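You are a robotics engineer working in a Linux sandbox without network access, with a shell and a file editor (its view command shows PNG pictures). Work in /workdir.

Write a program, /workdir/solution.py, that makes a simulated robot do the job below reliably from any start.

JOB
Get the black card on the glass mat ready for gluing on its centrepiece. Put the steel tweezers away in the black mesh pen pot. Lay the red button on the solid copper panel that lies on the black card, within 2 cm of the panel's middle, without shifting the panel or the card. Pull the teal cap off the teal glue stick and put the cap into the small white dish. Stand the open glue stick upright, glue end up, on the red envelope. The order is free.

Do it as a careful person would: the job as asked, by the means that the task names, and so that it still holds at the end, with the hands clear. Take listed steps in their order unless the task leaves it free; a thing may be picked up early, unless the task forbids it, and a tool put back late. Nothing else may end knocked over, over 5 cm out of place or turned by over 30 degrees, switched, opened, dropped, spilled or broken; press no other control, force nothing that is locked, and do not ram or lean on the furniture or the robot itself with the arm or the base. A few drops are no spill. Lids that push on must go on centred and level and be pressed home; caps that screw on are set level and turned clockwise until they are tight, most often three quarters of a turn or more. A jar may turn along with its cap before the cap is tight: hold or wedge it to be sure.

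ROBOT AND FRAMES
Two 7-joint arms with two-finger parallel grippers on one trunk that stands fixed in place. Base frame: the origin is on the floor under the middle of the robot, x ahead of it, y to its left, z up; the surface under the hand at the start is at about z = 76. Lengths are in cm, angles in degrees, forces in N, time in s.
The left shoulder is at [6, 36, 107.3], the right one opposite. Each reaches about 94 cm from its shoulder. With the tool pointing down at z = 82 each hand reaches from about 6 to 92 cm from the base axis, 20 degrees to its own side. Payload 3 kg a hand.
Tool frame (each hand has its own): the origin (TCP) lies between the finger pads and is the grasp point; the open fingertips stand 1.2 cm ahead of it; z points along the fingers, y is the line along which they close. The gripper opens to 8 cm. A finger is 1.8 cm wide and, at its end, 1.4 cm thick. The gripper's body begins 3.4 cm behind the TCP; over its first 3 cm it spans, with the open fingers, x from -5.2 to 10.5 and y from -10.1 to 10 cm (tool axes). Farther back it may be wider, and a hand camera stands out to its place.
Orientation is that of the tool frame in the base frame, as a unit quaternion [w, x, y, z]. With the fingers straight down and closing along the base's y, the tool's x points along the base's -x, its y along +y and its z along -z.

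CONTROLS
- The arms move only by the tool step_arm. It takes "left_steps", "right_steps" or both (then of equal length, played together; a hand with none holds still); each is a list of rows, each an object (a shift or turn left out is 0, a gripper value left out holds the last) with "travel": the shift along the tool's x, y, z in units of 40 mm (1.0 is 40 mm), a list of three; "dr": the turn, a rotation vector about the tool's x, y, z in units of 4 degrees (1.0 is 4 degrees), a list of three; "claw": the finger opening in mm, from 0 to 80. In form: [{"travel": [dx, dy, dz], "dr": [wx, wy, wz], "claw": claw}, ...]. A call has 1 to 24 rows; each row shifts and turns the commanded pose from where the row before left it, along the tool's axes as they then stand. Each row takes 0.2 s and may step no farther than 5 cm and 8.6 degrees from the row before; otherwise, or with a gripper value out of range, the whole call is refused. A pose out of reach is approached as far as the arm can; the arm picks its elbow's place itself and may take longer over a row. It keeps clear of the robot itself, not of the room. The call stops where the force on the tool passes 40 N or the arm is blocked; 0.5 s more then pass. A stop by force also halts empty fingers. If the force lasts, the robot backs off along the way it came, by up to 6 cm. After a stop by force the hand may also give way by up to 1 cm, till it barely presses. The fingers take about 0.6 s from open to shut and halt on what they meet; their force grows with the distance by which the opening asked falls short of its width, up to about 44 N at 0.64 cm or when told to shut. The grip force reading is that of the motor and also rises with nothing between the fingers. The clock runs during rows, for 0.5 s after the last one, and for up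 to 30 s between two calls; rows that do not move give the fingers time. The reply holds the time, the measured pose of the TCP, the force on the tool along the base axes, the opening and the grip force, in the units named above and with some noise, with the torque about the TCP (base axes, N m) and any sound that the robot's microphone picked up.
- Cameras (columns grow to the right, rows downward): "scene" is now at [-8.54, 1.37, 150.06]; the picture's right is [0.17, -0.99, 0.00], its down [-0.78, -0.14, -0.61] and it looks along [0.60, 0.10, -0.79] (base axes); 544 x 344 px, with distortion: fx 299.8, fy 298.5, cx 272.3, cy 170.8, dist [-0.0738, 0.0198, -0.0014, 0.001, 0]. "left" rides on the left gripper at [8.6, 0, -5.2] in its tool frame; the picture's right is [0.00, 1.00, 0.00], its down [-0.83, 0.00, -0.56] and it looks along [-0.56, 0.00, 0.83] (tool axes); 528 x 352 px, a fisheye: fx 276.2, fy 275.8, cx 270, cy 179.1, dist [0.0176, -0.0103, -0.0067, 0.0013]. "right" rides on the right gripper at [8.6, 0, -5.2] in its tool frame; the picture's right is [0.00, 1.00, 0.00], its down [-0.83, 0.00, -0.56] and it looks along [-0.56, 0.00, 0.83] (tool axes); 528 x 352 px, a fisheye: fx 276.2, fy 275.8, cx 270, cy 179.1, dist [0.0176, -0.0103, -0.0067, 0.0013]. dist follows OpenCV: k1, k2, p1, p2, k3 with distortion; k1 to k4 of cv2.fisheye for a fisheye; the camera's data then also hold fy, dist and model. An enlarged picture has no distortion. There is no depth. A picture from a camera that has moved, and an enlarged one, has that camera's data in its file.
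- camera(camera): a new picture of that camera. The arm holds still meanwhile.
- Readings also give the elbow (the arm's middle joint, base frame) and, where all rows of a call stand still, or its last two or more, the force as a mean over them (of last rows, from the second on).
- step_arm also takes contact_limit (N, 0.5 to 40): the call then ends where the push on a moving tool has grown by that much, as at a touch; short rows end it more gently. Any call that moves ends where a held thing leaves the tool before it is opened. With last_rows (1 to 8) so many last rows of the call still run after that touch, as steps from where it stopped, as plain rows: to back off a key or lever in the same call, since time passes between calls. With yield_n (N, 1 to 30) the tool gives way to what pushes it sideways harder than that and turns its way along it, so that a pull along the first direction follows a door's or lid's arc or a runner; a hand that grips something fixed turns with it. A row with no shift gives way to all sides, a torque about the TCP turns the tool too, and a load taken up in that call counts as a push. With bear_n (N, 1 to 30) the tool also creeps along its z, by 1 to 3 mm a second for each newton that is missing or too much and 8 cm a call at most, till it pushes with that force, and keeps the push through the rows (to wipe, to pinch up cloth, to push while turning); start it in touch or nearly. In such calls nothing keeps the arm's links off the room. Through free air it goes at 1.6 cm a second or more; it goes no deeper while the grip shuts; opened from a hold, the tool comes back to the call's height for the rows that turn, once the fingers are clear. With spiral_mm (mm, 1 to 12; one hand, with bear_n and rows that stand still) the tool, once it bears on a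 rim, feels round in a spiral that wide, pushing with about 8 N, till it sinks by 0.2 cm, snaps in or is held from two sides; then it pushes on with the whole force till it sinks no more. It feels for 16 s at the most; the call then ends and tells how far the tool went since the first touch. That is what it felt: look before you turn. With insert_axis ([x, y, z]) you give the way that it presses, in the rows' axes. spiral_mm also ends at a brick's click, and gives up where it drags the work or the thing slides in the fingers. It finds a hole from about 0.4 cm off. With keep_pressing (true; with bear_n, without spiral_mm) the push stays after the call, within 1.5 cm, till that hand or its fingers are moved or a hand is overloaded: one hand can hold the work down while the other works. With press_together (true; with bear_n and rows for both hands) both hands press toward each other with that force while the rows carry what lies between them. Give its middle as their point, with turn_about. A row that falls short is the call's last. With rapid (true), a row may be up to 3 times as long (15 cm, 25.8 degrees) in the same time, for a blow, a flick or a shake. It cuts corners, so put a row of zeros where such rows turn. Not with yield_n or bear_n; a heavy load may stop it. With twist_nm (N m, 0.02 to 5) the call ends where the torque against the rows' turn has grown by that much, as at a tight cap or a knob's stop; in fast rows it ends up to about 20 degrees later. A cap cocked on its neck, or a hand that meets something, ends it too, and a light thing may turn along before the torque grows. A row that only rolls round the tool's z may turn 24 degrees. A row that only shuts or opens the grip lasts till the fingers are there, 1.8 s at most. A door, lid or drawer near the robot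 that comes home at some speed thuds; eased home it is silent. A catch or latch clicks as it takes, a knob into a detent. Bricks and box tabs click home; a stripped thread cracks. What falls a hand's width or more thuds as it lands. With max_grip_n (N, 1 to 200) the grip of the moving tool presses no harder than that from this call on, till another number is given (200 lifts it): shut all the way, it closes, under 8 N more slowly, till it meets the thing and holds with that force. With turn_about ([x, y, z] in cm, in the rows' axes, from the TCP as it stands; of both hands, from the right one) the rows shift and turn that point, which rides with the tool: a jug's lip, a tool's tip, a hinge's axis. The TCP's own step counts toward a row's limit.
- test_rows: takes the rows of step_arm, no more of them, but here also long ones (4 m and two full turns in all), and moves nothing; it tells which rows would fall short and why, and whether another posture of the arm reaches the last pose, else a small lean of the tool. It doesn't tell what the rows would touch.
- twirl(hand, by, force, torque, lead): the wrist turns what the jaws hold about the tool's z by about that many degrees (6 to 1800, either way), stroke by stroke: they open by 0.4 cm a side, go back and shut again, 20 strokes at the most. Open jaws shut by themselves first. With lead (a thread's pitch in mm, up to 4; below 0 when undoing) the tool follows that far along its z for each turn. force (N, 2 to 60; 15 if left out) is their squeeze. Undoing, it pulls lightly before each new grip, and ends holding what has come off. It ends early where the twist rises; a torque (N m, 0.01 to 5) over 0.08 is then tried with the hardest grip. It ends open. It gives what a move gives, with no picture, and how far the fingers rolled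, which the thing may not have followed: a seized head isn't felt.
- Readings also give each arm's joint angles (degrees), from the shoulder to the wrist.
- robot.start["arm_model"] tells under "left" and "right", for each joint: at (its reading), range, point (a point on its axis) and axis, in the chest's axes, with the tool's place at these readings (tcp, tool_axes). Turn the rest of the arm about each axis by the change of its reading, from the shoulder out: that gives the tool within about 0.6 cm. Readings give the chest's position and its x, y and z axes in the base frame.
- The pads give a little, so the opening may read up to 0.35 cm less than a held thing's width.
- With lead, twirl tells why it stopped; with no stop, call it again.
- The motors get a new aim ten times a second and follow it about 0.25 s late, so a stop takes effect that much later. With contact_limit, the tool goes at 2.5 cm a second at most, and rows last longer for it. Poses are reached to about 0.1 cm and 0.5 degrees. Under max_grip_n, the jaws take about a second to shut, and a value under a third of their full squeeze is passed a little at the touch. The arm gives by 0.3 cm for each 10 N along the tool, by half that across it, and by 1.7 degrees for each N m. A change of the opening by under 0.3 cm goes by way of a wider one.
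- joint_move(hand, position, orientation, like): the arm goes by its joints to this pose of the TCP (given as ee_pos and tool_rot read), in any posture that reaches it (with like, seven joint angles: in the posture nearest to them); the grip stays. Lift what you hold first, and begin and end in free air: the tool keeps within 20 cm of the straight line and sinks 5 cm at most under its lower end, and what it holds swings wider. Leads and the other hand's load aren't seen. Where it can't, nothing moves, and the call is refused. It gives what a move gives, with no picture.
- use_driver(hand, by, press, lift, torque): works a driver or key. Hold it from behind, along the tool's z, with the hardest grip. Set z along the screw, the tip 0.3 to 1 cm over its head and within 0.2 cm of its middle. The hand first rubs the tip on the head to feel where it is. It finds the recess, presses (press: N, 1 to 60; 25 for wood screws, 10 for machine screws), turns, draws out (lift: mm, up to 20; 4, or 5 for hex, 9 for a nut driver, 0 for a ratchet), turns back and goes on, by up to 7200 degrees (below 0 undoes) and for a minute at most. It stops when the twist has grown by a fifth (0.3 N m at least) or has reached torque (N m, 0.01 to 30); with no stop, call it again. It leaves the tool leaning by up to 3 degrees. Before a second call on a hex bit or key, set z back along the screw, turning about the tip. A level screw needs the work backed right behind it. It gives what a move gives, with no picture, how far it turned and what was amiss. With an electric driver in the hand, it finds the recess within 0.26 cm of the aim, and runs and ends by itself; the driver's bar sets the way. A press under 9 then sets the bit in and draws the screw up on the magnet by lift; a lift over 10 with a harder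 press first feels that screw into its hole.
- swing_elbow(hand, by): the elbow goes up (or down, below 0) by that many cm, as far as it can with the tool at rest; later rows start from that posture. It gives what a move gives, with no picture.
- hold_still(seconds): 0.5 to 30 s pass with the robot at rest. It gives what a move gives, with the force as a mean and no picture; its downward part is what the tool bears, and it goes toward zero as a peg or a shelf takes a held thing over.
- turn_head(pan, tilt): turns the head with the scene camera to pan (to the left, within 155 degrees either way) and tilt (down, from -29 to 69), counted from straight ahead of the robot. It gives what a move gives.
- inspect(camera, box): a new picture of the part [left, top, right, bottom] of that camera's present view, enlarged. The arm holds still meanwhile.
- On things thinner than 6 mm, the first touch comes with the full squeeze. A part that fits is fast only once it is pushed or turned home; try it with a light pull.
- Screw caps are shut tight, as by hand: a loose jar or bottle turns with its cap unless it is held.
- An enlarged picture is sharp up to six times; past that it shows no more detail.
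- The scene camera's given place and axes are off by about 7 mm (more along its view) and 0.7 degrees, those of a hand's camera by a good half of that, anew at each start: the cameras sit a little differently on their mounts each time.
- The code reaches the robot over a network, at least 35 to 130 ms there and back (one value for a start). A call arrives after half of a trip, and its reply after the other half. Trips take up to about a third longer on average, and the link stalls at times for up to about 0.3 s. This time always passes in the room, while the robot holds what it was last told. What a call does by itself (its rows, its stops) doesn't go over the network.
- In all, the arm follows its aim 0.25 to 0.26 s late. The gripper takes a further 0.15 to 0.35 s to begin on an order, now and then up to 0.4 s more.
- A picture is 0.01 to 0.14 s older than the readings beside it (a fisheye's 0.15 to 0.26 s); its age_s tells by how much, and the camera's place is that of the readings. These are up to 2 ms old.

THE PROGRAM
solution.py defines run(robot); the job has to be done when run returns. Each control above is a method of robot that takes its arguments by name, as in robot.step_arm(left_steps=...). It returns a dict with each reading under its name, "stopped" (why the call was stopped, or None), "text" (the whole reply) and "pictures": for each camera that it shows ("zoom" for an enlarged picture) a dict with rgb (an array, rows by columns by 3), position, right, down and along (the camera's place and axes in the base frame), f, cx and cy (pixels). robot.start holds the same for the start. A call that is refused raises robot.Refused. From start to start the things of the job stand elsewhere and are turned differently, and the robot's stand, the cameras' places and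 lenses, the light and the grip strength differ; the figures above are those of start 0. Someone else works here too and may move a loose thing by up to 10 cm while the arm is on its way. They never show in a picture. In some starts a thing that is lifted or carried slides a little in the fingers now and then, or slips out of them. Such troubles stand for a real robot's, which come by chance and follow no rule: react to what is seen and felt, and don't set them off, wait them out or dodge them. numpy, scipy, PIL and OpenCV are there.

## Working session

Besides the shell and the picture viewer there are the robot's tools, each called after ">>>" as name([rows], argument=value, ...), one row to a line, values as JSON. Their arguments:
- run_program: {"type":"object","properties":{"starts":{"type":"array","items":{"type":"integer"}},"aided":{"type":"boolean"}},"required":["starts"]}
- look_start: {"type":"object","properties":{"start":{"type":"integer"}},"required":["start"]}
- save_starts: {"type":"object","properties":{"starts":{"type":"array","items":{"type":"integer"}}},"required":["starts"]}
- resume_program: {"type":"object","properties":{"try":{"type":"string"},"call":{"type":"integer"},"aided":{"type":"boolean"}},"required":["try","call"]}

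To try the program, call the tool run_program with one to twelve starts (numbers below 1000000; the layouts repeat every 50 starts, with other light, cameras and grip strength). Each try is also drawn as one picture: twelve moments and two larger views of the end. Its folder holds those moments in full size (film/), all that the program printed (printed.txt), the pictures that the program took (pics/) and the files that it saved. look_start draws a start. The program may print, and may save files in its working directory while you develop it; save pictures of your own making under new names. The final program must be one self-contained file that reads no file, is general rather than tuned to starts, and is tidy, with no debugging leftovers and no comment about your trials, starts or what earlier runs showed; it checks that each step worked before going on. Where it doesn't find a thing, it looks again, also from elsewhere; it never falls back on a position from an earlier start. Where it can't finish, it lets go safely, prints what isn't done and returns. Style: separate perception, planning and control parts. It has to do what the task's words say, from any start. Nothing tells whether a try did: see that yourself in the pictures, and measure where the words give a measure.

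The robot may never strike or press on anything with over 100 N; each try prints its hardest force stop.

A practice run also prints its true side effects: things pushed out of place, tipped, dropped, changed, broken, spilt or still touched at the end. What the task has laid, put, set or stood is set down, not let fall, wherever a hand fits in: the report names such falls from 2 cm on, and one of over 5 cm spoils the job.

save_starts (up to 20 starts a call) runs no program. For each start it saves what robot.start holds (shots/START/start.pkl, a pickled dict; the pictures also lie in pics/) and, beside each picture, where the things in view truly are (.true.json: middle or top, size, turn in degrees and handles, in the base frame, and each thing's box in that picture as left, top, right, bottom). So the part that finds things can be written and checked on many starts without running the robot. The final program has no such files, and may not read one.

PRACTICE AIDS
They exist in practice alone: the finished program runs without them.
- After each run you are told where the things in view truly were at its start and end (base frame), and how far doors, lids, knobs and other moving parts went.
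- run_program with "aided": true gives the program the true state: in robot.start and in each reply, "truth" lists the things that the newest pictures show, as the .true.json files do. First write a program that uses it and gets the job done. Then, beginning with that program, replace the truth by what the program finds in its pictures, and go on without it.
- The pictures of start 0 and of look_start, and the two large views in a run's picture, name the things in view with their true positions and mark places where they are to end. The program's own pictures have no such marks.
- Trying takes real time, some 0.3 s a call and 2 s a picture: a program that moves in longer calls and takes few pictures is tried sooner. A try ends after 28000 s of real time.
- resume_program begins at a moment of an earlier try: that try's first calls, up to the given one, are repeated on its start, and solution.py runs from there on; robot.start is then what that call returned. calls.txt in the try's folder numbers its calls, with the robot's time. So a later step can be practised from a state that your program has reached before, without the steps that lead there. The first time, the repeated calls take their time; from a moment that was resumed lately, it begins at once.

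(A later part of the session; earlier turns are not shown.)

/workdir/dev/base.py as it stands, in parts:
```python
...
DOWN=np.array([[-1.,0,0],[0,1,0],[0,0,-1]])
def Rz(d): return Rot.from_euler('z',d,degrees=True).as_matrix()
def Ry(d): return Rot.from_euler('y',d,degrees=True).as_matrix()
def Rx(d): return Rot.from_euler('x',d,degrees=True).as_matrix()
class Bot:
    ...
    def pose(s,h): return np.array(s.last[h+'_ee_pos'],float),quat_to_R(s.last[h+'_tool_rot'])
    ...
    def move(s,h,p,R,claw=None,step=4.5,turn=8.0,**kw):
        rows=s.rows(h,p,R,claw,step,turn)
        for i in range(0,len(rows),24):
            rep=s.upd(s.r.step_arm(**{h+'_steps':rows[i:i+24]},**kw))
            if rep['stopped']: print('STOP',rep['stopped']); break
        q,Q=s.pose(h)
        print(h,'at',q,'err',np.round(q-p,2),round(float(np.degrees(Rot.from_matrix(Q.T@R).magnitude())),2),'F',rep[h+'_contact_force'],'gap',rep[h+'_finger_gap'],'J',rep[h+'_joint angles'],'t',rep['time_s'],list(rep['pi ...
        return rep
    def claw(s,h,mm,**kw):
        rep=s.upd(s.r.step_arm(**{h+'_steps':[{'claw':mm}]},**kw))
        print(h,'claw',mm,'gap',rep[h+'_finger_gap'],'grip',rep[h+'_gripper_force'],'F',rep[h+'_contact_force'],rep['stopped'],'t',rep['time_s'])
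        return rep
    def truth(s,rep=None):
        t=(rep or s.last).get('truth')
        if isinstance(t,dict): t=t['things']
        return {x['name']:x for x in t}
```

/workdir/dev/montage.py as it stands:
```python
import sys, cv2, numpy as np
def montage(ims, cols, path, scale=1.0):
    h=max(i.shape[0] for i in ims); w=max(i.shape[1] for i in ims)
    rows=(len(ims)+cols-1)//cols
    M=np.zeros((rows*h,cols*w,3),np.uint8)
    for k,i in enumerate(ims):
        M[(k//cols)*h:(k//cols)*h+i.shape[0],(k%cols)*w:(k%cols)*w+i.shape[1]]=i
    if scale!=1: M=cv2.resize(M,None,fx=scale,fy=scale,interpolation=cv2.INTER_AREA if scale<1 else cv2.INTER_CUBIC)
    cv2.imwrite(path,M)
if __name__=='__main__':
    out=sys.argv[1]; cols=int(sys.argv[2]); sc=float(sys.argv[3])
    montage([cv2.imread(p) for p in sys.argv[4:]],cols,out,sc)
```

>>> run_program(starts=[0], aided=true)

```text
start 0: the program ran to its end; ended at 24 s after 20 calls; force stops 0; side effects: none; picture: runs/004_start0/film.png
truly, at the start (base frame, cm): steel craft tweezers middle [76.6, -2.2, 76.8], turned -122.0 degrees; pen pot middle [27.4, -3.6, 80.9], turned 25.0 degrees; button middle [37.0, -6.4, 76.2], turned -4.0 degrees; copper spacer panel middle [58.7, 19.5, 76.6], turned -93.0 degrees; glue stick middle [45.0, -8.0, 80.3], turned -90.0 degrees; small dish middle [55.9, -5.7, 77.7], turned -97.0 degrees; red envelope middle [40.7, 32.1, 76.0], turned 83.0 degrees; glue stick cap middle [45.0, -8.0, 84.1], turned -90.0 degrees; yellow gel pen cap middle [30.8, -2.6, 86.8], turned 25.0 degrees; red gel pen cap middle [30.4, -1.6, 86.7], turned 26.0 degrees; black card panel middle [58.7, 19.7, 76.5], turned -94.0 degrees; white background panel middle [61.5,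 -20.0, 76.0], turned -92.0 degrees; yellow gel pen middle [28.3, -3.8, 82.3], turned 25.0 degrees; red gel pen middle [27.8, -2.8, 82.3], turned 26.0 degrees; copper art deco frame middle [59.6, 9.6, 76.5], turned -95.0 degrees; glass craft mat middle [69.1, 19.7, 76.2], turned -90.0 degrees
truly, at the end (base frame, cm): steel craft tweezers middle [76.6, -2.2, 76.8], turned -122.0 degrees; pen pot middle [27.4, -3.6, 80.9], turned 25.0 degrees; button middle [37.0, -6.4, 76.2], turned -4.0 degrees; copper spacer panel middle [58.7, 19.5, 76.6], turned -93.0 degrees; glue stick middle [45.0, -8.0, 80.3], turned -90.0 degrees; small dish middle [55.9, -5.7, 77.7], turned -97.0 degrees; red envelope middle [40.7, 32.1, 76.0], turned 83.0 degrees; glue stick cap middle [45.0, -8.0, 84.1], turned -90.0 degrees; yellow gel pen cap middle [30.8, -2.6, 86.8], turned 25.0 degrees; red gel pen cap middle [30.4, -1.6, 86.7], turned 26.0 degrees; short lamp head middle [70.8, -17.5, 133.6], turned to 0.0 degrees (shut -60.0, open 60.0); copper art deco frame middle [59.6, 9.6, 76.5], turned -95.0 degrees; red gel pen middle [27.8, -2.8, 82.3], turned 26.0 degrees; long lamp head middle [75.3, 50.1, 133.6], turned to 0.0 degrees (shut -60.0, open 60.0); black card panel middle [58.7, 19.7, 76.5], turned -94.0 degrees; white background panel middle [61.5, -20.0, 76.0], turned -92.0 degrees
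truly, parts that move: short lamp head turns from -60 (shut) to 60 (open) degrees: 0 at the start, 0 to 0 on the way, 0 at the end; long lamp head turns from -60 (shut) to 60 (open) degrees: 0 at the start, 0 to 0 on the way, 0 at the end
oot_top_z': [76.3, 88.2]}, {'name': 'red gel pen', 'centre': [27.8, -2.8, 82.3], 'size': [0.9, 0.9, 13.4], 'yaw': 26.0, 'tilt': 32, 'foot_top_z': [76.3, 88.2]}, {'name': 'copper art deco frame', 'centre': [59.6, 9.6, 76.5], 'size': [8.3, 12.1, 0.0], 'yaw': -95.0, 'tilt': 0, 'foot_top_z': [76.5, 76.5]}, {'name': 'glass craft mat', 'centre': [69.1, 19.7, 76.2], 'size': [61.0, 38.0, 0.5], 'yaw': -90.0, 'tilt': 0, 'foot_top_z': [76.0, 76.5]}], 'pictures': {}}
left at [ 40.11  45.13 115.98] err [ 0.11  0.13 -0.02] 0.28 F [-0.6, -0.3, 0.7] gap 8.02 J [-3.3, -38.2, -9.3, 140.7, -5.7, 77.1, -9.5] t 2.0 []
right at [ 55.03   0.13 118.1 ] err [0.03 0.13 0.1 ] 0.5 F [-0.5, 0.1, 0.3] gap 3.03 J [23.1, 9.0, 14.7, 91.0, -2.5, 80.5, 38.3] t 4.8 []
right at [ 5.495e+01 -1.000e-01  1.179e+02] err [-0.05 -0.1  -0.1 ] 0.61 F [0.1, -0.5, -0.4] gap 3.03 J [18.1, 8.5, 19.7, 92.4, -2.6, 79.5, -52.4] t 7.9 []
right at [5.5060e+01 8.0000e-02 1.1797e+02] err [ 0.06  0.08 -0.03] 0.33 F [-0.6, -0.4, 0.7] gap 3.03 J [19.2, -3.5, 20.4, 113.4, -20.8, 50.2, -39.5] t 9.7 []
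right at [ 5.5030e+01 -4.0000e-02  1.1788e+02] err [ 0.03 -0.04 -0.12] 0.18 F [-0.4, -1.0, -0.4] gap 3.03 J [16.5, -3.6, 22.9, 113.6, -20.4, 50.2, 50.3] t 13.0 []
right at [ 5.5000e+01 -1.1000e-01  1.1809e+02] err [ 0.   -0.11  0.09] 0.49 F [-0.3, -0.2, -0.1] gap 3.03 J [-46.8, -24.4, 77.6, 113.5, 11.8, 49.5, 118.6] t 16.8 []
right at [5.4890e+01 1.1000e-01 1.1795e+02] err [-0.11  0.11 -0.05] 0.73 F [-0.3, 0.2, -0.1] gap 3.03 J [-26.6, 22.2, 75.4, 91.9, -21.8, 82.2, 50.2] t 20.2 []
right at [4.996e+01 1.000e-01 1.100e+02] err [-0.04  0.1   0.  ] 0.45 F [0.3, -0.8, -0.6] gap 3.03 J [-57.4, 86.7, 91.0, 137.6, -52.0, 16.1, -36.3] t 23.8 []
time_s: 23.8
left_ee_pos: [40.16, 45.12, 115.94]
left_tool_rot: [0.0, 0.0, 1.0, 0.0]
left_contact_force: [-0.3, 0.3, -0.2]
left_moment: [0.02, 0.0, -0.05]
left_finger_gap: 8.02
left_gripper_force: 0.1
left_joint angles: [-3.4, -38.1, -9.2, 140.7, -5.8, 77.1, -9.3]
left_elbow: [-7.16, 36.44, 137.27]
right_ee_pos: [49.96, 0.1, 110.0]
right_tool_rot: [0.432, -0.558, 0.563, 0.43]
right_contact_force: [0.3, -0.8, -0.6]
right_moment: [-0.02, 0.01, 0.04]
right_finger_gap: 3.03
right_gripper_force: 0.0
right_joint angles: [-57.4, 86.7, 91.0, 137.6, -52.0, 16.1, -36.3]
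right_elbow: [30.03, -57.91, 109.3]
right joints allow a turn about the tool's z of: [240.0, -180.0]
chest position: [0.01, 0.01, 107.31]
chest axes: [[1.0, 0.0, 0.0], [0.0, 1.0, 0.0], [0.0, 0.0, 1.0]]
head pan, tilt: [0.0, 30.1]
```

```bash
cd /workdir; head -c 600 runs/004_start0/printed.txt; ls runs/004_start0; cat > dev/grid.py <<'E'
import pickle,cv2,numpy as np,sys
sys.path.insert(0,'/workdir/dev')
from montage import montage
ims=[]
for n,ax in [('g1',1),('g2',0),('g3',1),('g4',1)]:
    z,p,R=pickle.load(open(f'/workdir/runs/004_start0/{n}.pkl','rb'))
    im=cv2.resize(z['rgb'][...,::-1],None,fx=1.5,fy=1.5,interpolation=cv2.INTER_CUBIC).copy()
    def pr(t):
        d=p+R@np.array(t,float)-z['position']; return (int(1.5*(z['cx']+z['f']*d@z['right']/(d@z['along']))),int(1.5*(z['cy']+z['f']*d@z['down']/(d@z['along']))))
    def P(a,c): return [a,0,c] if ax==1 else [0,a,c]
    for a in range(-12,13,2):
        for c in range(-20,3,2):
            cv2.circle(im,pr(P(a,c)),2,(0,0,255) if (a==0 or c==0) else (0,200,0),-1)
        cv2.putText(im,str(a),pr(P(a,3)),0,0.4,(255,0,0))
    for c in range(-20,3,2): cv2.putText(im,str(c),pr(P(-13,c)),0,0.4,(255,0,0))
    ims.append(im)
montage(ims,2,'/workdir/view/a.png')
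E
python3 dev/grid.py
```

```text
{'stopped': None, 'text': 'right hand would fall short: row 2 (row 2: the arm is stretched; short by 49.3 cm and 0.0 degrees; no clear posture reaches the last pose from here)', 'right hand would fall short': 'row 2 (row 2: the arm is stretched; short by 49.3 cm and 0.0 degrees; no clear posture reaches the last pose from here)', 'truth': [{'name': 'steel craft tweezers', 'centre': [76.6, -2.2, 76.8], 'size': [12.0, 1.3, 0.5], 'yaw': -122.0, 'tilt': 0, 'foot_top_z': [76.5, 77.1]}, {'name': 'pen pot', 'centre': [27.4, -3.6, 80.9], 'size': [8.0, 8.0, 9.8], 'yaw': 25.0, 'tilt': 0, 'foot_top_z': [calls.txt
film
film.png
g0.pkl
g1.pkl
g2.pkl
g3.pkl
g4.pkl
pics
printed.txt
solution.py
```

View /workdir/view/a.png

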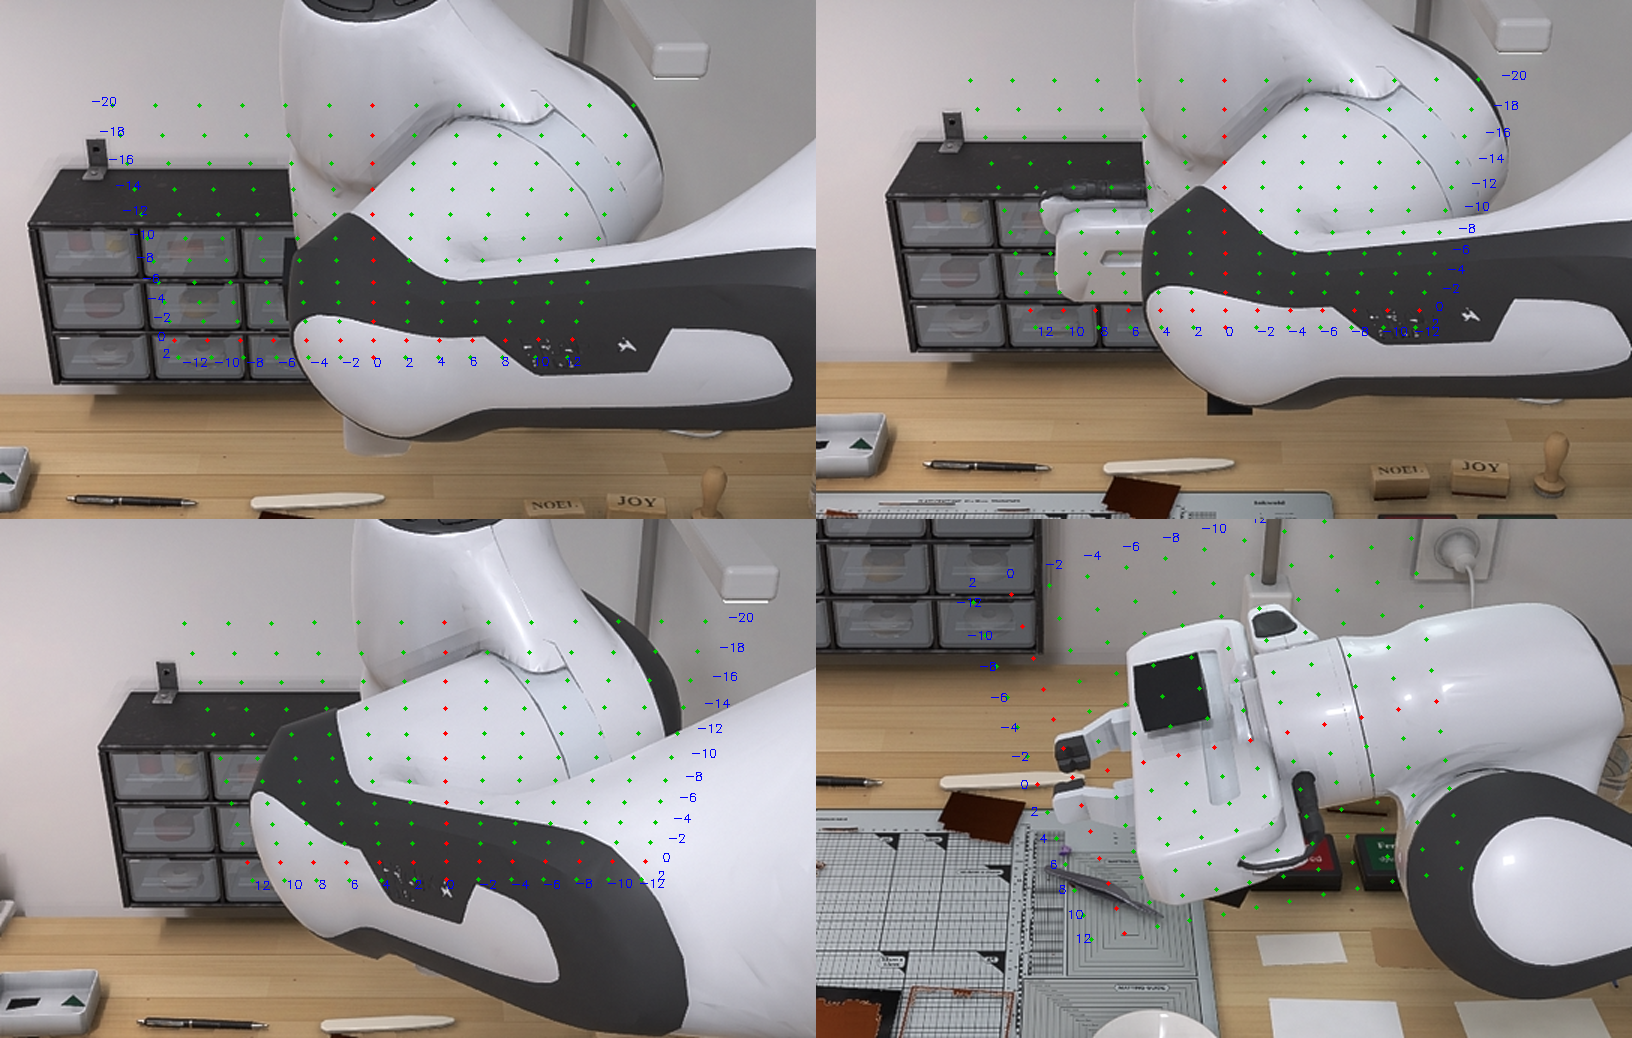

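```bash
cd /workdir; cat > dev/e2.py <<'E'
def run(robot):
    b=Bot(robot)
    b.move('left',[40,45,116],DOWN)
    def shot(name,h='right'):
        rep=robot.camera(camera='scene'); pic=rep['pictures']['scene']
        p,R=b.pose(h); c=p+R@np.array([2,0,-10.])
        d=c-pic['position']; u=pic['cx']+pic['f']*d@pic['right']/(d@pic['along']); v=pic['cy']+pic['f']*d@pic['down']/(d@pic['along'])
        w=pic['f']*14/(d@pic['along'])
        box=[int(max(0,u-w)),int(max(0,v-w)),int(min(543,u+w)),int(min(343,v+w))]
        z=robot.inspect(camera='scene',box=box)['pictures']['zoom']
        pickle.dump((z,p,R),open(name+'.pkl','wb'))
    robot.turn_head(pan=0,tilt=35)
    b.move('right',[50,3,110],Rx(90)@Rz(90)@DOWN,claw=25)
    Rb=Rx(90)@Rz(90)@DOWN
    el=np.degrees(np.arctan2(43,57))
    for k,a in enumerate([90-el,180-el,-el,-90-el]):
        b.move('right',[50,3,110],Ry(-a)@Rb)
        shot('g%d'%k)
    robot.turn_head(pan=0,tilt=10); robot.camera(camera='scene')
    robot.turn_head(pan=30,tilt=15); robot.camera(camera='scene')
E
cat dev/base.py dev/e2.py > solution.py
```

```text
(no output)
```

>>> run_program(starts=[0])

```text
start 0: the program ran to its end; ended at 24 s after 19 calls; force stops 0; side effects: none; picture: runs/005_start0/film.png
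truly, at the start (base frame, cm): steel craft tweezers middle [76.6, -2.2, 76.8], turned -122.0 degrees; pen pot middle [27.4, -3.6, 80.9], turned 25.0 degrees; button middle [37.0, -6.4, 76.2], turned -4.0 degrees; copper spacer panel middle [58.7, 19.5, 76.6], turned -93.0 degrees; glue stick middle [45.0, -8.0, 80.3], turned -90.0 degrees; small dish middle [55.9, -5.7, 77.7], turned -97.0 degrees; red envelope middle [40.7, 32.1, 76.0], turned 83.0 degrees; glue stick cap middle [45.0, -8.0, 84.1], turned -90.0 degrees; yellow gel pen cap middle [30.8, -2.6, 86.8], turned 25.0 degrees; red gel pen cap middle [30.4, -1.6, 86.7], turned 26.0 degrees; black card panel middle [58.7, 19.7, 76.5], turned -94.0 degrees; white background panel middle [61.5, -20.0, 76.0], turned -92.0 degrees; yellow gel pen middle [28.3, -3.8, 82.3], turned 25.0 degrees; red gel pen middle [27.8, -2.8, 82.3], turned 26.0 degrees; copper art deco frame middle [59.6, 9.6, 76.5], turned -95.0 degrees; glass craft mat middle [69.1, 19.7, 76.2], turned -90.0 degrees
truly, at the end (base frame, cm): steel craft tweezers middle [76.6, -2.2, 76.8], turned -122.0 degrees; pen pot middle [27.4, -3.6, 80.9], turned 25.0 degrees; button middle [37.0, -6.4, 76.2], turned -4.0 degrees; copper spacer panel middle [58.7, 19.5, 76.6], turned -93.0 degrees; glue stick middle [45.0, -8.0, 80.3], turned -90.0 degrees; small dish middle [55.9, -5.7, 77.7], turned -97.0 degrees; red envelope middle [40.7, 32.1, 76.0], turned 83.0 degrees; glue stick cap middle [45.0, -8.0, 84.1], turned -90.0 degrees; yellow gel pen cap middle [30.8, -2.6, 86.8], turned 25.0 degrees; red gel pen cap middle [30.4, -1.6, 86.7], turned 26.0 degrees; copper art deco frame middle [59.6, 9.6, 76.5], turned -95.0 degrees; red gel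 pen middle [27.8, -2.8, 82.3], turned 26.0 degrees; short lamp head middle [70.8, -17.5, 133.6], turned to 0.0 degrees (shut -60.0, open 60.0); black card panel middle [58.7, 19.7, 76.5], turned -94.0 degrees; long lamp head middle [75.3, 50.1, 133.6], turned to 0.0 degrees (shut -60.0, open 60.0); glass craft mat middle [69.1, 19.7, 76.2], turned -90.0 degrees
truly, parts that move: short lamp head turns from -60 (shut) to 60 (open) degrees: 0 at the start, 0 to 0 on the way, 0 at the end; long lamp head turns from -60 (shut) to 60 (open) degrees: 0 at the start, 0 to 0 on the way, 0 at the end
left at [ 40.09  45.14 115.98] err [ 0.09  0.14 -0.02] 0.28 F [-0.7, -0.4, 0.6] gap 8.02 J [-3.3, -38.3, -9.3, 140.7, -5.7, 77.1, -9.5] t 1.8 []
right at [ 50.08   3.01 110.03] err [0.08 0.01 0.03] 0.34 F [0.9, -0.2, 0.2] gap 2.5 J [55.5, 3.1, -30.2, 133.2, 109.9, 73.6, -138.7] t 6.8 []
right at [ 49.92   3.11 109.93] err [-0.08  0.11 -0.07] 0.19 F [-1.2, -0.1, 0.3] gap 2.5 J [54.2, 3.1, -28.8, 133.4, 109.8, 73.8, -191.5] t 8.9 []
right at [ 49.92   3.03 110.11] err [-0.08  0.03  0.11] 33.02 F [-0.3, 0.3, 0.0] gap 2.5 J [107.8, 76.9, -93.9, 140.0, 163.6, 121.6, -208.9] t 12.6 []
right at [ 50.03   3.01 109.99] err [ 0.03  0.01 -0.01] 0.38 F [0.5, -0.4, -0.1] gap 2.5 J [108.1, 32.4, -89.1, 135.7, 126.6, 98.2, -90.7] t 17.3 []
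right at [ 50.08   2.98 110.03] err [ 0.08 -0.02  0.03] 0.55 F [-0.4, 0.4, -0.2] gap 2.5 J [105.6, 17.4, -83.8, 134.2, 117.2, 86.3, -6.3] t 20.7 []
```

```bash
cd /workdir; sed -i "s/004_start0/005_start0/; s/\[('g1',1),('g2',0),('g3',1),('g4',1)\]/[('g0',1),('g2',1),('g3',0)]/" dev/grid.py; sed -i "s#^montage(ims#import glob; ims.append(cv2.resize(cv2.imread(sorted(glob.glob('/workdir/runs/005_start0/pics/*scene.png'))[-2]),None,fx=1.5,fy=1.5)); montage(ims#" dev/grid.py; python3 dev/grid.py
```

```text
(no output)
```

View /workdir/view/a.png

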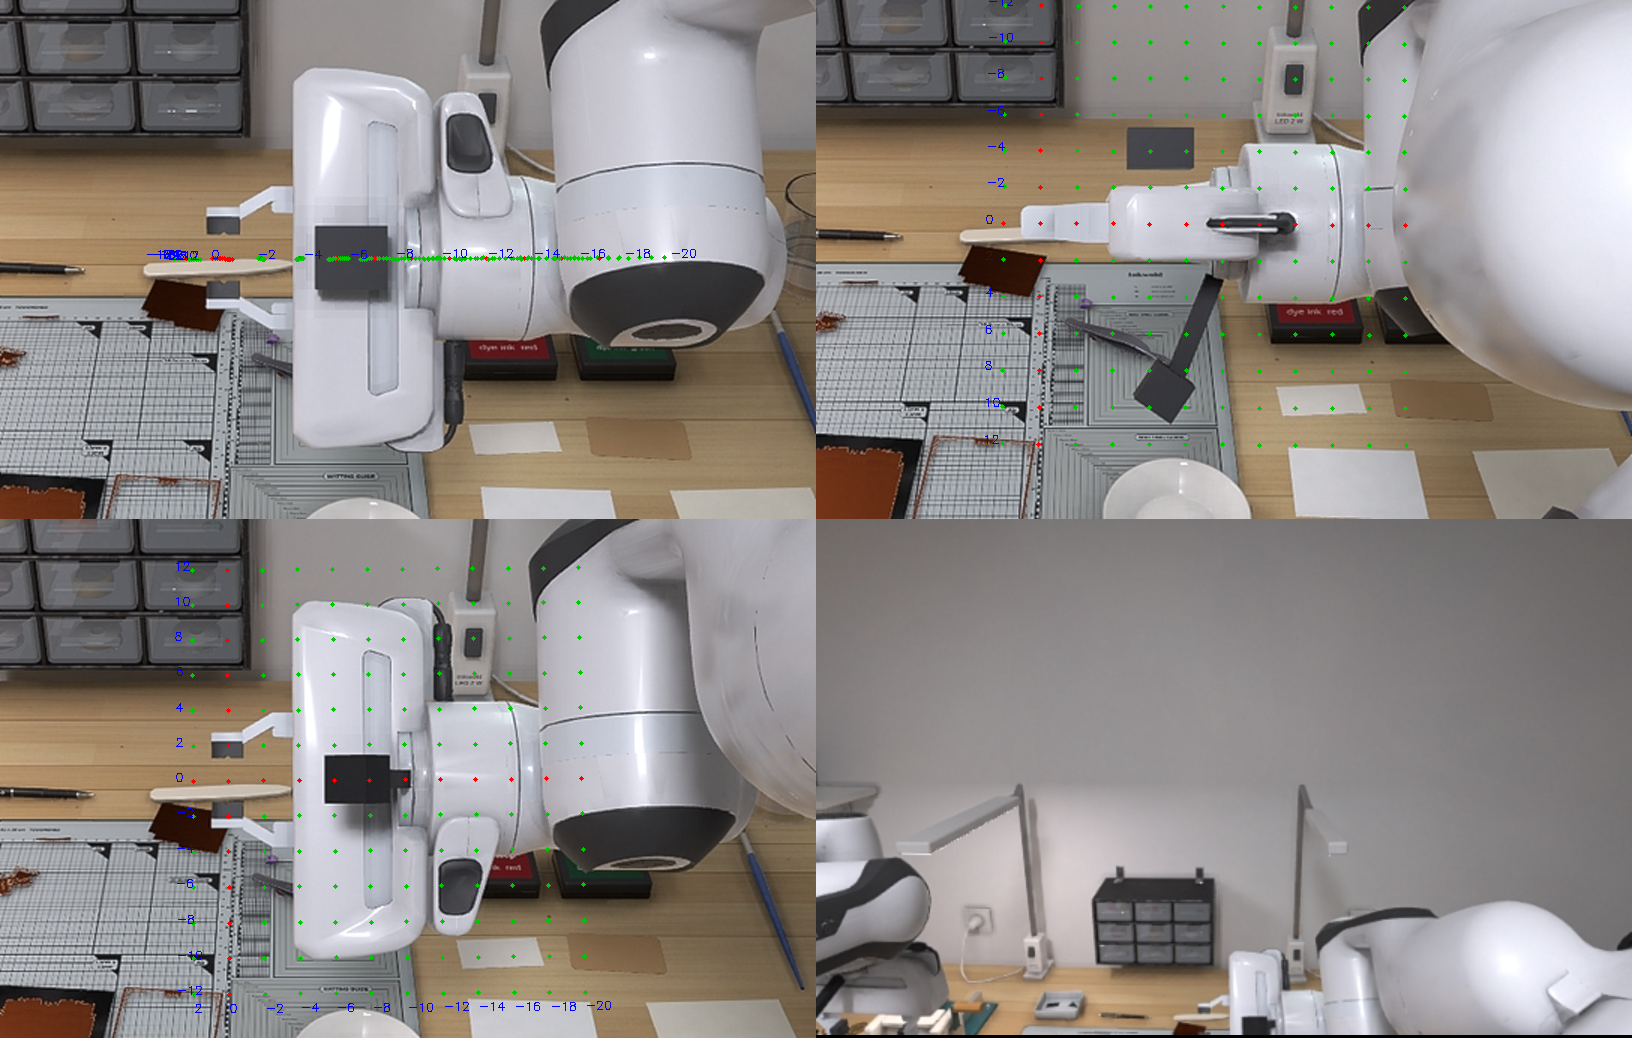

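```bash
cd /workdir; cat > dev/kin0.py <<'E'
import sys; sys.path.insert(0,'/workdir/dev')
from base import *
class Kin:
    def __init__(s,m,chest):
        s.q0=np.array(m['at']); s.lim=np.array(m['range']); s.pt=np.array(m['point'])+chest; s.ax=np.array(m['axis']); s.ax/=np.linalg.norm(s.ax,axis=1)[:,None]
        s.tcp=np.array(m['tcp'])+chest; s.R0=Rot.from_matrix(np.array(m['tool_axes']).T).as_matrix()
    def fk(s,q):
        R=np.eye(3); t=np.zeros(3); P=[];A=[]
        for i in range(7):
            P.append(R@s.pt[i]+t); A.append(R@s.ax[i])
            Ri=Rot.from_rotvec(s.ax[i]*np.radians(q[i]-s.q0[i])).as_matrix()
            t=t+R@(s.pt[i]-Ri@s.pt[i]); R=R@Ri
        return R@s.tcp+t,R@s.R0,np.array(P),np.array(A)
    def ik(s,q,p,R,it=6,W=np.ones(7),bias=0,qh=None):
        q=np.array(q,float)
        for k in range(it):
            p1,R1,P,A=s.fk(q)
            J=np.vstack([np.cross(A,p1-P).T/100,A.T]); e=np.r_[(p-p1)/100,Rot.from_matrix(R@R1.T).as_rotvec()]
            Jp=(W[:,None]*J.T)@np.linalg.inv(J@(W[:,None]*J.T)+1e-5*np.eye(6))
            dq=np.degrees(Jp@e)
            if bias and k==0: dq+=bias*(np.eye(7)-Jp@J)@(qh-q)
            q=np.clip(q+dq,s.lim[:,0],s.lim[:,1])
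        return q
    def follow(s,q,p,R,**kw):
        p0,R0,_,_=s.fk(q); rv=Rot.from_matrix(R0.T@R).as_rotvec(degrees=True)
        n=int(max(np.linalg.norm(p-p0)/2,np.linalg.norm(rv)/4))+1
        for i in range(1,n+1): q=s.ik(q,p0+(p-p0)*i/n,R0@Rot.from_rotvec(rv*i/n,degrees=True).as_matrix(),**kw)
        return q
if __name__=='__main__':
    d=pickle.load(open('/workdir/shots/0/start.pkl','rb'))
    K=Kin(d['arm_model']['right'],np.array(d['chest position']))
    np.set_printoptions(precision=1,suppress=True,linewidth=200)
    seqs=[[([73.44,-2.2,97.08],DOWN,[21.6,44.3,7.6,67.5,-5.7,68.6,29.2]),([42.28,-7.89,96.81],DOWN,[24.1,-6.6,13.7,142.8,2.3,43.6,36.1]),([24.4,-3.48,96.8],DOWN,[36.8,-23.4,25.3,157.7,13.7,44.4,50.5]),([33.95,-6.54,97.15],DOWN,[28.6,-16.6,18.4,152.1,7.4,43.9,41.0]),([52.87,-5.65,97.11],DOWN,[20.4,9.0,12.7,122.9,-2.5,48.4,34.7])],
     [([55,0,118],DOWN,[23.1,9.0,14.7,91.0,-2.5,80.5,38.3]),([55,0,118],Rz(90)@DOWN,[18.1,8.5,19.7,92.4,-2.6,79.5,-52.4]),([55,0,118],Ry(-27)@Rz(90)@DOWN,[19.2,-3.5,20.4,113.4,-20.8,50.2,-39.5]),([55,0,118],Ry(-27)@DOWN,[16.5,-3.6,22.9,113.6,-20.4,50.2,50.3])],
     [([50,3,110],Rx(90)@Rz(90)@DOWN,[55.5,3.1,-30.2,133.2,109.9,73.6,-138.7])]]
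    for seq in seqs:
        q=K.q0
        for p,R,qt in seq:
            qp=K.follow(q,np.array(p,float),R)
            print('pred',qp,'true',np.array(qt),'fk err',K.fk(qt)[0]-p); q=np.array(qt)
E
python3 dev/kin0.py
python3 - <<'E'
import json,glob,numpy as np,cv2
def ray(j,u,v):
    K=np.array([[j['f'],0,j['cx']],[0,j.get('fy',j['f']),j['cy']],[0,0,1]])
    p=np.array([[[u,v]]],float)
    n=(cv2.fisheye.undistortPoints(p,K,np.array(j['dist'])) if j.get('model')=='fisheye' else cv2.undistortPoints(p,K,np.array(j.get('dist',[0,0,0,0.]))))[0,0]
    return np.array(j['right'])*n[0]+np.array(j['down'])*n[1]+np.array(j['along'])
def hit(j,u,v,z):
    d=ray(j,u,v); return np.round(j['position']+d*(z-j['position'][2])/d[2],1)
j=json.load(open(sorted(glob.glob('/workdir/runs/005_start0/pics/*scene.json'))[-2]))
print('lamp ends',hit(j,347,219,133.6),hit(j,65,220,133.6),hit(j,328,199,133.6),hit(j,125,190,133.6))
j=json.load(open('/workdir/shots/0/pics/000_scene.json'))
print('machine base',hit(j,97,119,76),hit(j,138,126,76),hit(j,177,68,76),'bottle',hit(j,490,230,77),hit(j,482,197,77),'table edge',hit(j,300,268,76), hit(j,0,165,76))
E
```

```text
pred [21.7 44.3  7.5 67.6 -5.6 68.5 29.2] true [21.6 44.3  7.6 67.5 -5.7 68.6 29.2] fk err [ 0.  -0.1  0. ]
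pred [ 24.1  -6.7  13.7 142.9   2.3  43.6  36.1] true [ 24.1  -6.6  13.7 142.8   2.3  43.6  36.1] fk err [0.1 0.  0. ]
pred [ 37.2 -23.2  24.8 157.7  13.7  44.4  50.3] true [ 36.8 -23.4  25.3 157.7  13.7  44.4  50.5] fk err [0. 0. 0.]
pred [ 28.9 -16.6  18.2 152.1   7.4  43.9  41. ] true [ 28.6 -16.6  18.4 152.1   7.4  43.9  41. ] fk err [ 0. -0.  0.]
pred [ 20.8   8.9  12.4 123.2  -2.6  48.2  34.7] true [ 20.4   9.   12.7 122.9  -2.5  48.4  34.7] fk err [0.1 0.  0.1]
pred [23.1  8.6 14.4 91.9 -2.2 79.8 37.7] true [23.1  9.  14.7 91.  -2.5 80.5 38.3] fk err [0.  0.2 0.2]
pred [ 18.2   8.8  19.8  91.9  -3.   79.9 -51.7] true [ 18.1   8.5  19.7  92.4  -2.6  79.5 -52.4] fk err [-0.1 -0.1 -0.1]
pred [ 19.2  -3.6  20.3 113.5 -20.5  50.4 -39.9] true [ 19.2  -3.5  20.4 113.4 -20.8  50.2 -39.5] fk err [0.1 0.1 0. ]
pred [ 16.6  -3.7  22.9 113.5 -20.2  50.3  50. ] true [ 16.5  -3.6  22.9 113.6 -20.4  50.2  50.3] fk err [ 0.1 -0.1 -0.1]
pred [  57.4    3.2  -32.2  133.3  109.8   73.9 -138.5] true [  55.5    3.1  -30.2  133.2  109.9   73.6 -138.7] fk err [0.1 0.1 0.1]
lamp ends [ 61.  -17.5 133.6] [ 59.1  49.3 133.6] [ 78.9 -16.3 133.6] [ 89.5  49.5 133.6]
machine base [60.7 79.6 76. ] [59.7 62.3 76. ] [96.5 61.6 76. ] bottle [ 36.8 -51.6  77. ] [ 47.9 -52.1  77. ] table edge [18.5 -1.  76. ] [ 34.5 101.4  76. ]
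```

```bash
cd /workdir; cat >> dev/base.py <<'E'
def frame(z,x):
    z=np.array(z,float); z/=np.linalg.norm(z); x=np.array(x,float); x=x-z*(x@z); x/=np.linalg.norm(x)
    return np.stack([x,np.cross(z,x),z],1)
np.set_printoptions(precision=2,suppress=True,linewidth=200)
def show(b,names,cam='scene'):
    rep=b.r.camera(camera=cam); T=b.truth(rep)
    for n in names: print('   ',T.get(n))
    return T
def zoom_at(b,cam,pt,w):
    pic=b.r.camera(camera=cam)['pictures'][cam]
    d=np.array(pt)-pic['position']; u=pic['cx']+pic['f']*d@pic['right']/(d@pic['along']); v=pic['cy']+pic['f']*d@pic['down']/(d@pic['along'])
    w=pic['f']*w/(d@pic['along'])
    return b.r.inspect(camera=cam,box=[int(max(0,u-w)),int(max(0,v-w*.7)),int(min(527,u+w)),int(min(343,v+w*.7))])
E
cat > dev/e3.py <<'E'
def run(robot):
    b=Bot(robot); T=b.truth(robot.start)
    tw='steel craft tweezers'
    c=np.array(T[tw]['centre']); R=Rz(58)@DOWN
    b.move('left',[45,36,100],DOWN); b.move('right',[50,-14,98],DOWN)
    b.move('right',[c[0],c[1],86],R,claw=35); robot.camera(camera='right')
    b.move('right',[c[0],c[1],78.4],R)
    rep=b.move('right',[c[0],c[1],77.2],R,step=0.1,contact_limit=3); print(rep['text'][:200])
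    p,_=b.pose('right'); b.move('right',p+[0,0,0.1],R)
    robot.inspect(camera='right',box=[170,160,370,350])
    b.claw('right',0); show(b,[tw,'tweezer leg'],'right')
    b.move('right',[c[0],c[1],88],R,step=2); show(b,[tw,'tweezer leg'],'right')
    a=np.radians(45); R1=frame([0,np.sin(a),-np.cos(a)],[0,-np.cos(a),-np.sin(a)]); p1=np.array([52,0,94.])
    b.move('right',p1,R1); T=show(b,[tw],'right'); zoom_at(b,'scene',p1,10)
    R2=frame(R1[:,0],-R1[:,2]); p2=p1-R1[:,0]*5.0+R1[:,2]*0.9
    b.move('left',[48,25,100],Rz(60)@DOWN,claw=30)
    b.move('left',p2-R2[:,2]*6,R2); robot.camera(camera='left')
    b.move('left',p2,R2,step=1); robot.camera(camera='left'); zoom_at(b,'scene',p1,8)
    b.claw('left',0); show(b,[tw],'left')
    b.claw('right',35); b.move('right',p1-R1[:,2]*6,R1); show(b,[tw],'left'); zoom_at(b,'scene',p1,8)
    b.move('right',[45,-36,100],DOWN)
    pot=np.array(T['pen pot']['centre']) if 'pen pot' in T else np.array([27.4,-3.6,80.9])
    s=Rz(25)@np.array([0,2.2,0]); R3=Rz(25)@DOWN
    b.move('left',[pot[0]+s[0],pot[1]+s[1],100],R3); show(b,[tw],'left'); zoom_at(b,'scene',pot+[0,0,8],12)
    b.move('left',[pot[0]+s[0],pot[1]+s[1],89],R3,step=1,contact_limit=3)
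    rep=b.move('left',[pot[0]+s[0],pot[1]+s[1],86.5],R3,step=0.15,contact_limit=2); show(b,[tw],'left')
    b.claw('left',20); show(b,[tw],'left')
    b.move('left',[pot[0]+s[0],pot[1]+s[1],100],R3); show(b,[tw,'pen pot','red gel pen','yellow gel pen'],'left');zoom_at(b,'scene',pot,10)
E
cat dev/base.py dev/e3.py > solution.py
```

```text
(no output)
```

>>> run_program(starts=[0], aided=true)

```text
start 0: the program ran to its end; ended at 41 s after 44 calls; force stops 0; side effects: none; picture: runs/006_start0/film.png
truly, at the start (base frame, cm): steel craft tweezers middle [76.6, -2.2, 76.8], turned -122.0 degrees; pen pot middle [27.4, -3.6, 80.9], turned 25.0 degrees; button middle [37.0, -6.4, 76.2], turned -4.0 degrees; copper spacer panel middle [58.7, 19.5, 76.6], turned -93.0 degrees; glue stick middle [45.0, -8.0, 80.3], turned -90.0 degrees; small dish middle [55.9, -5.7, 77.7], turned -97.0 degrees; red envelope middle [40.7, 32.1, 76.0], turned 83.0 degrees; glue stick cap middle [45.0, -8.0, 84.1], turned -90.0 degrees; yellow gel pen cap middle [30.8, -2.6, 86.8], turned 25.0 degrees; red gel pen cap middle [30.4, -1.6, 86.7], turned 26.0 degrees; black card panel middle [58.7, 19.7, 76.5], turned -94.0 degrees; white background panel middle [61.5, -20.0, 76.0], turned -92.0 degrees; yellow gel pen middle [28.3, -3.8, 82.3], turned 25.0 degrees; red gel pen middle [27.8, -2.8, 82.3], turned 26.0 degrees; copper art deco frame middle [59.6, 9.6, 76.5], turned -95.0 degrees; glass craft mat middle [69.1, 19.7, 76.2], turned -90.0 degrees
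truly, at the end (base frame, cm): steel craft tweezers middle [29.1, 5.6, 76.3], turned 58.0 degrees; pen pot middle [24.8, -5.0, 80.9], turned 30.0 degrees; button middle [37.0, -6.4, 76.2], turned -4.0 degrees; copper spacer panel middle [58.7, 19.5, 76.6], turned -93.0 degrees; glue stick middle [45.0, -8.0, 80.3], turned -90.0 degrees; small dish middle [55.9, -5.7, 77.7], turned -97.0 degrees; red envelope middle [40.7, 32.1, 76.0], turned 83.0 degrees; red gel pen cap middle [27.0, -2.1, 86.7], turned 18.0 degrees; yellow gel pen cap middle [28.1, -3.6, 86.5], turned 47.0 degrees; red gel pen middle [24.7, -3.8, 82.2], turned 18.0 degrees; yellow gel pen middle [25.6, -5.2, 82.1], turned 47.0 degrees; tweezer leg middle [28.9, 5.3, 76.6], turned to -0.0 degrees (shut 0.0, open 4.0); glue stick cap middle [45.0, -8.0, 84.1], turned -90.0 degrees; cream card base middle [57.5, -35.5, 76.0], turned -88.0 degrees; craft glue bottle middle [42.7, -52.0, 77.5], turned -90.0 degrees; white background panel middle [61.5, -20.0, 76.0], turned -92.0 degrees
truly, parts that move: tweezer leg turns from 0 (shut) to 4 (open) degrees: -0 at the start, -0 to -0 on the way, -0 at the end
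 -90.0, 'tilt': 45, 'foot_top_z': [88.8, 97.7]}
right claw 35 gap 3.52 grip 0.0 F [-0.3, 0.2, 0.2] None t 27.9
right at [51.91 -4.16 98.24] err [-0.09  0.08 -0.  ] 0.26 F [0.0, 1.4, -0.2] gap 3.52 J [-54.4, 32.9, 84.8, 137.8, 23.4, 19.6, -87.5] t 29.0 []
    {'name': 'steel craft tweezers', 'centre': [51.9, 0.9, 93.2], 'size': [12.0, 1.3, 0.5], 'yaw': -90.0, 'tilt': 46, 'foot_top_z': [88.8, 97.7]}
right at [ 44.9  -36.27  99.92] err [-0.1  -0.27 -0.08] 0.16 F [-0.7, 0.9, 0.4] gap 3.52 J [-135.8, 30.4, 135.0, 152.1, -26.4, 53.4, 19.8] t 32.7 []
left at [ 26.71  -1.63 100.03] err [ 0.24 -0.02  0.03] 0.26 F [0.7, 0.6, 1.1] gap 0.86 J [22.6, -18.9, 38.5, 146.0, 15.2, 49.7, 74.7] t 35.4 []
    {'name': 'steel craft tweezers', 'centre': [26.8, -1.6, 95.2], 'size': [12.0, 1.3, 0.5], 'yaw': 2.0, 'tilt': 91, 'foot_top_z': [89.2, 101.2]}
STOP stopped in row 2 (left hand): the force on the tool changed by as much as was asked; the commanded pose now lies on the row's line, as far along as the tool got
left at [26.65 -1.69 99.87] err [ 0.18 -0.08 10.87] 0.36 F [0.6, 0.7, 1.1] gap 0.86 J [22.6, -18.7, 38.6, 146.1, 15.2, 49.4, 74.8] t 37.0 []
STOP stopped in row 2 (left hand): the force on the tool changed by as much as was asked; the commanded pose now lies on the row's line, as far along as the tool got
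left at [26.59 -1.69 99.9 ] err [ 0.12 -0.08 13.4 ] 0.36 F [0.2, 0.4, 0.5] gap 0.86 J [22.7, -18.8, 38.6, 146.2, 15.3, 49.5, 74.8] t 38.1 []
    {'name': 'steel craft tweezers', 'centre': [26.8, -1.6, 95.0], 'size': [12.0, 1.3, 0.5], 'yaw': 2.0, 'tilt': 91, 'foot_top_z': [89.0, 101.0]}
left claw 20 gap 1.98 grip 0.1 F [0.4, 0.0, -0.4] None t 39.5
    {'name': 'steel craft tweezers', 'centre': [29.1, 5.6, 76.3], 'size': [12.0, 1.3, 0.5], 'yaw': 58.0, 'tilt': 0, 'foot_top_z': [76.0, 76.5]}
left at [26.37 -1.61 99.98] err [-0.1  -0.   -0.02] 0.27 F [-0.1, 0.4, 0.6] gap 1.98 J [22.7, -19.0, 38.7, 146.0, 15.2, 50.2, 75.1] t 40.5 []
    {'name': 'steel craft tweezers', 'centre': [29.1, 5.6, 76.3], 'size': [12.0, 1.3, 0.5], 'yaw': 58.0, 'tilt': 0, 'foot_top_z': [76.0, 76.5]}
    {'name': 'pen pot', 'centre': [24.8, -5.0, 80.9], 'size': [8.0, 8.0, 9.8], 'yaw': 30.0, 'tilt': 0, 'foot_top_z': [76.0, 85.8]}
    {'name': 'red gel pen', 'centre': [24.7, -3.8, 82.2], 'size': [0.9, 0.9, 13.4], 'yaw': 18.0, 'tilt': 33, 'foot_top_z': [76.3, 88.1]}
    {'name': 'yellow gel pen', 'centre': [25.6, -5.2, 82.1], 'size': [0.9, 0.9, 13.4], 'yaw': 47.0, 'tilt': 34, 'foot_top_z': [76.3, 88.0]}
```

```bash
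cd /workdir; cut -c1-220 runs/006_start0/printed.txt | head -32; ls runs/006_start0/pics/*.png | xargs -n1 basename | tr '\n' ' '
```

```text
left at [45.16 36.06 99.84] err [ 0.16  0.06 -0.16] 0.16 F [0.3, -0.7, 0.1] gap 8.02 J [0.7, -21.5, -0.8, 152.9, -0.2, 48.6, 0.0] t 1.6 []
right at [ 49.99 -13.85  98.07] err [-0.01  0.15  0.07] 0.0 F [-0.4, -0.1, 0.7] gap 8.0 J [17.6, -2.4, 9.1, 135.8, 0.5, 46.5, 26.3] t 3.3 []
right at [76.55 -2.4  85.84] err [-0.05 -0.2  -0.16] 0.15 F [1.2, 0.1, -0.1] gap 3.45 J [18.3, 59.8, 12.7, 57.5, -12.2, 63.9, -28.0] t 5.7 []
right at [76.71 -2.08 78.4 ] err [0.11 0.12 0.  ] 0.17 F [-0.7, 1.0, 0.4] gap 3.45 J [19.4, 68.4, 11.8, 52.9, -12.7, 59.6, -27.9] t 6.9 []
STOP stopped in row 12 (right hand): the force on the tool changed by as much as was asked; the commanded pose now lies on the row's line, as far along as the tool got
right at [76.61 -2.22 77.75] err [ 0.01 -0.02  0.55] 0.13 F [-0.5, 0.5, -0.3] gap 3.45 J [19.3, 68.7, 11.7, 53.2, -12.7, 59.0, -27.9] t 9.8 []
time_s: 9.8
left_ee_pos: [45.16, 36.06, 99.85]
left_tool_rot: [0.0, 0.0, 1.0, 0.0]
left_contact_force: [0.1, -0.4, -0.5]
left_moment: [-0.04, -0.03, -0.01]
left_finger_gap: 8.02
left_gripper_force: 0.
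right at [76.68 -2.21 77.81] err [ 0.07  0.01 -0.04] 0.44 F [-0.4, -0.4, 0.2] gap 3.45 J [19.4, 69.2, 11.7, 52.2, -12.5, 59.9, -27.7] t 11.0 []
right claw 0 gap 1.14 grip 44.2 F [0.9, -0.2, -0.1] None t 12.4
    {'name': 'steel craft tweezers', 'centre': [76.7, -2.2, 76.8], 'size': [12.0, 1.3, 0.5], 'yaw': -122.0, 'tilt': 0, 'foot_top_z': [76.5, 77.1]}
    {'name': 'tweezer leg', 'centre': [76.9, -1.9, 77.1], 'moves': 'turns', 'axis': [0.85, -0.53, 0.0], 'pivot': [79.2, 1.9, 76.7], 'now': -0.0, 'shut_open': [0.0, 4.0]}
right at [76.55 -2.17 87.99] err [-0.05  0.03 -0.01] 0.22 F [0.4, -0.6, -0.9] gap 1.14 J [18.5, 58.4, 12.7, 56.7, -11.7, 66.1, -28.1] t 14.4 []
    {'name': 'steel craft tweezers', 'centre': [76.5, -2.2, 87.1], 'size': [12.0, 1.3, 0.5], 'yaw': -122.0, 'tilt': 1, 'foot_top_z': [86.7, 87.4]}
    {'name': 'tweezer leg', 'centre': [76.7, -1.8, 87.4], 'moves': 'turns', 'axis': [0.85, -0.52, 0.0], 'pivot': [79.1, 1.9, 87.0], 'now': -0.0, 'shut_open': [0.0, 4.0]}
right at [52.11  0.19 94.01] err [0.11 0.19 0.01] 0.18 F [0.1, -0.3, 0.4] gap 1.13 J [-37.8, 37.4, 72.6, 134.0, 22.8, 12.9, -87.5] t 17.4 []
    {'name': 'steel craft tweezers', 'centre': [52.1, 0.9, 93.3], 'size': [12.0, 1.3, 0.5], 'yaw': -90.0, 'tilt': 45, 'foot_top_z': [88.8, 97.7]}
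left at [48.   25.06 99.97] err [ 0.    0.06 -0.03] 0.15 F [-0.8, 0.8, -0.7] gap 3.0 J [-2.3, -14.5, 16.9, 145.4, 5.6, 48.7, 70.5] t 20.1 []
left at [ 51.96   8.31 101.21] err [-0.04 -0.1   0.07] 0.26 F [-0.1, -0.4, 0.5] gap 3.0 J [6.8, -1.2, 15.5, 135.0, 64.0, 47.1, 65.6] t 22.2 []
left at [52.    4.22 96.78] err [ 0.    0.05 -0.12] 0.18 F [-0.6, 0.3, 0.4] gap 3.0 J [9.8, 6.6, 18.3, 132.6, 68.9, 40.1, 62.5] t 24.2 []
left claw 0 gap 0.87 grip 43.4 F [2.2, 0.2, 0.7] None t 26.0
    {'name': 'steel craft tweezers', 'centre': [52.0, 0.9, 93.3], 'size': [12.0, 1.3, 0.5], 'yaw': -90.0, 'tilt': 45, 'foot_top_z': [88.8, 97.7]}
right claw 35 gap 3.52 grip 0.0 F [-0.3, 0.2, 0.2] None t 27.9
right at [51.91 -4.16 98.24] err [-0.09  0.08 -0.  ] 0.26 F [0.0, 1.4, -0.2] gap 3.52 J [-54.4, 32.9, 84.8, 137.8, 23.4, 19.6, -87.5] t 29.0 []
    {'name': 'steel craft tweezers', 'centre': [51.9, 0.9, 93.2], 'size': [12.0, 1.3, 0.5], 'yaw': -90.0, 'tilt': 46, 'foot_top_z': [88.8, 97.7]}
right at [ 44.9  -36.27  99.92] err [-0.1  -0.27 -0.08] 0.16 F [-0.7, 0.9, 0.4] gap 3.52 J [-135.8, 30.4, 135.0, 152.1, -26.4, 53.4, 19.8] t 32.7 []
left at [ 26.71  -1.63 100.03] err [ 0.24 -0.02  0.03] 0.26 F [0.7, 0.6, 1.1] gap 0.86 J [22.6, -18.9, 38.5, 146.0, 15.2, 49.7, 74.7] t 35.4 []
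000_left.png 000_right.png 000_scene.png 005_right.png 010_zoom.png 012_right.png 014_right.png 017_right.png 018_scene.png 019_zoom.png 022_left.png 025_left.png 026_scene.png 027_zoom.png 029_left.png 032_left.png 033_scene.png 034_zoom.png 038_left.png 039_scene.png 040_zoom.png 043_left.png 045_left.png 047_left.png 048_scene.png 049_zoom.png 
```

```bash
cd /workdir/runs/006_start0/pics; python3 /workdir/dev/montage.py /workdir/view/a.png 3 1 005_right.png 014_right.png 022_left.png 027_zoom.png 032_left.png 038_left.png 040_zoom.png 043_left.png 049_zoom.png
```

```text
(no output)
```

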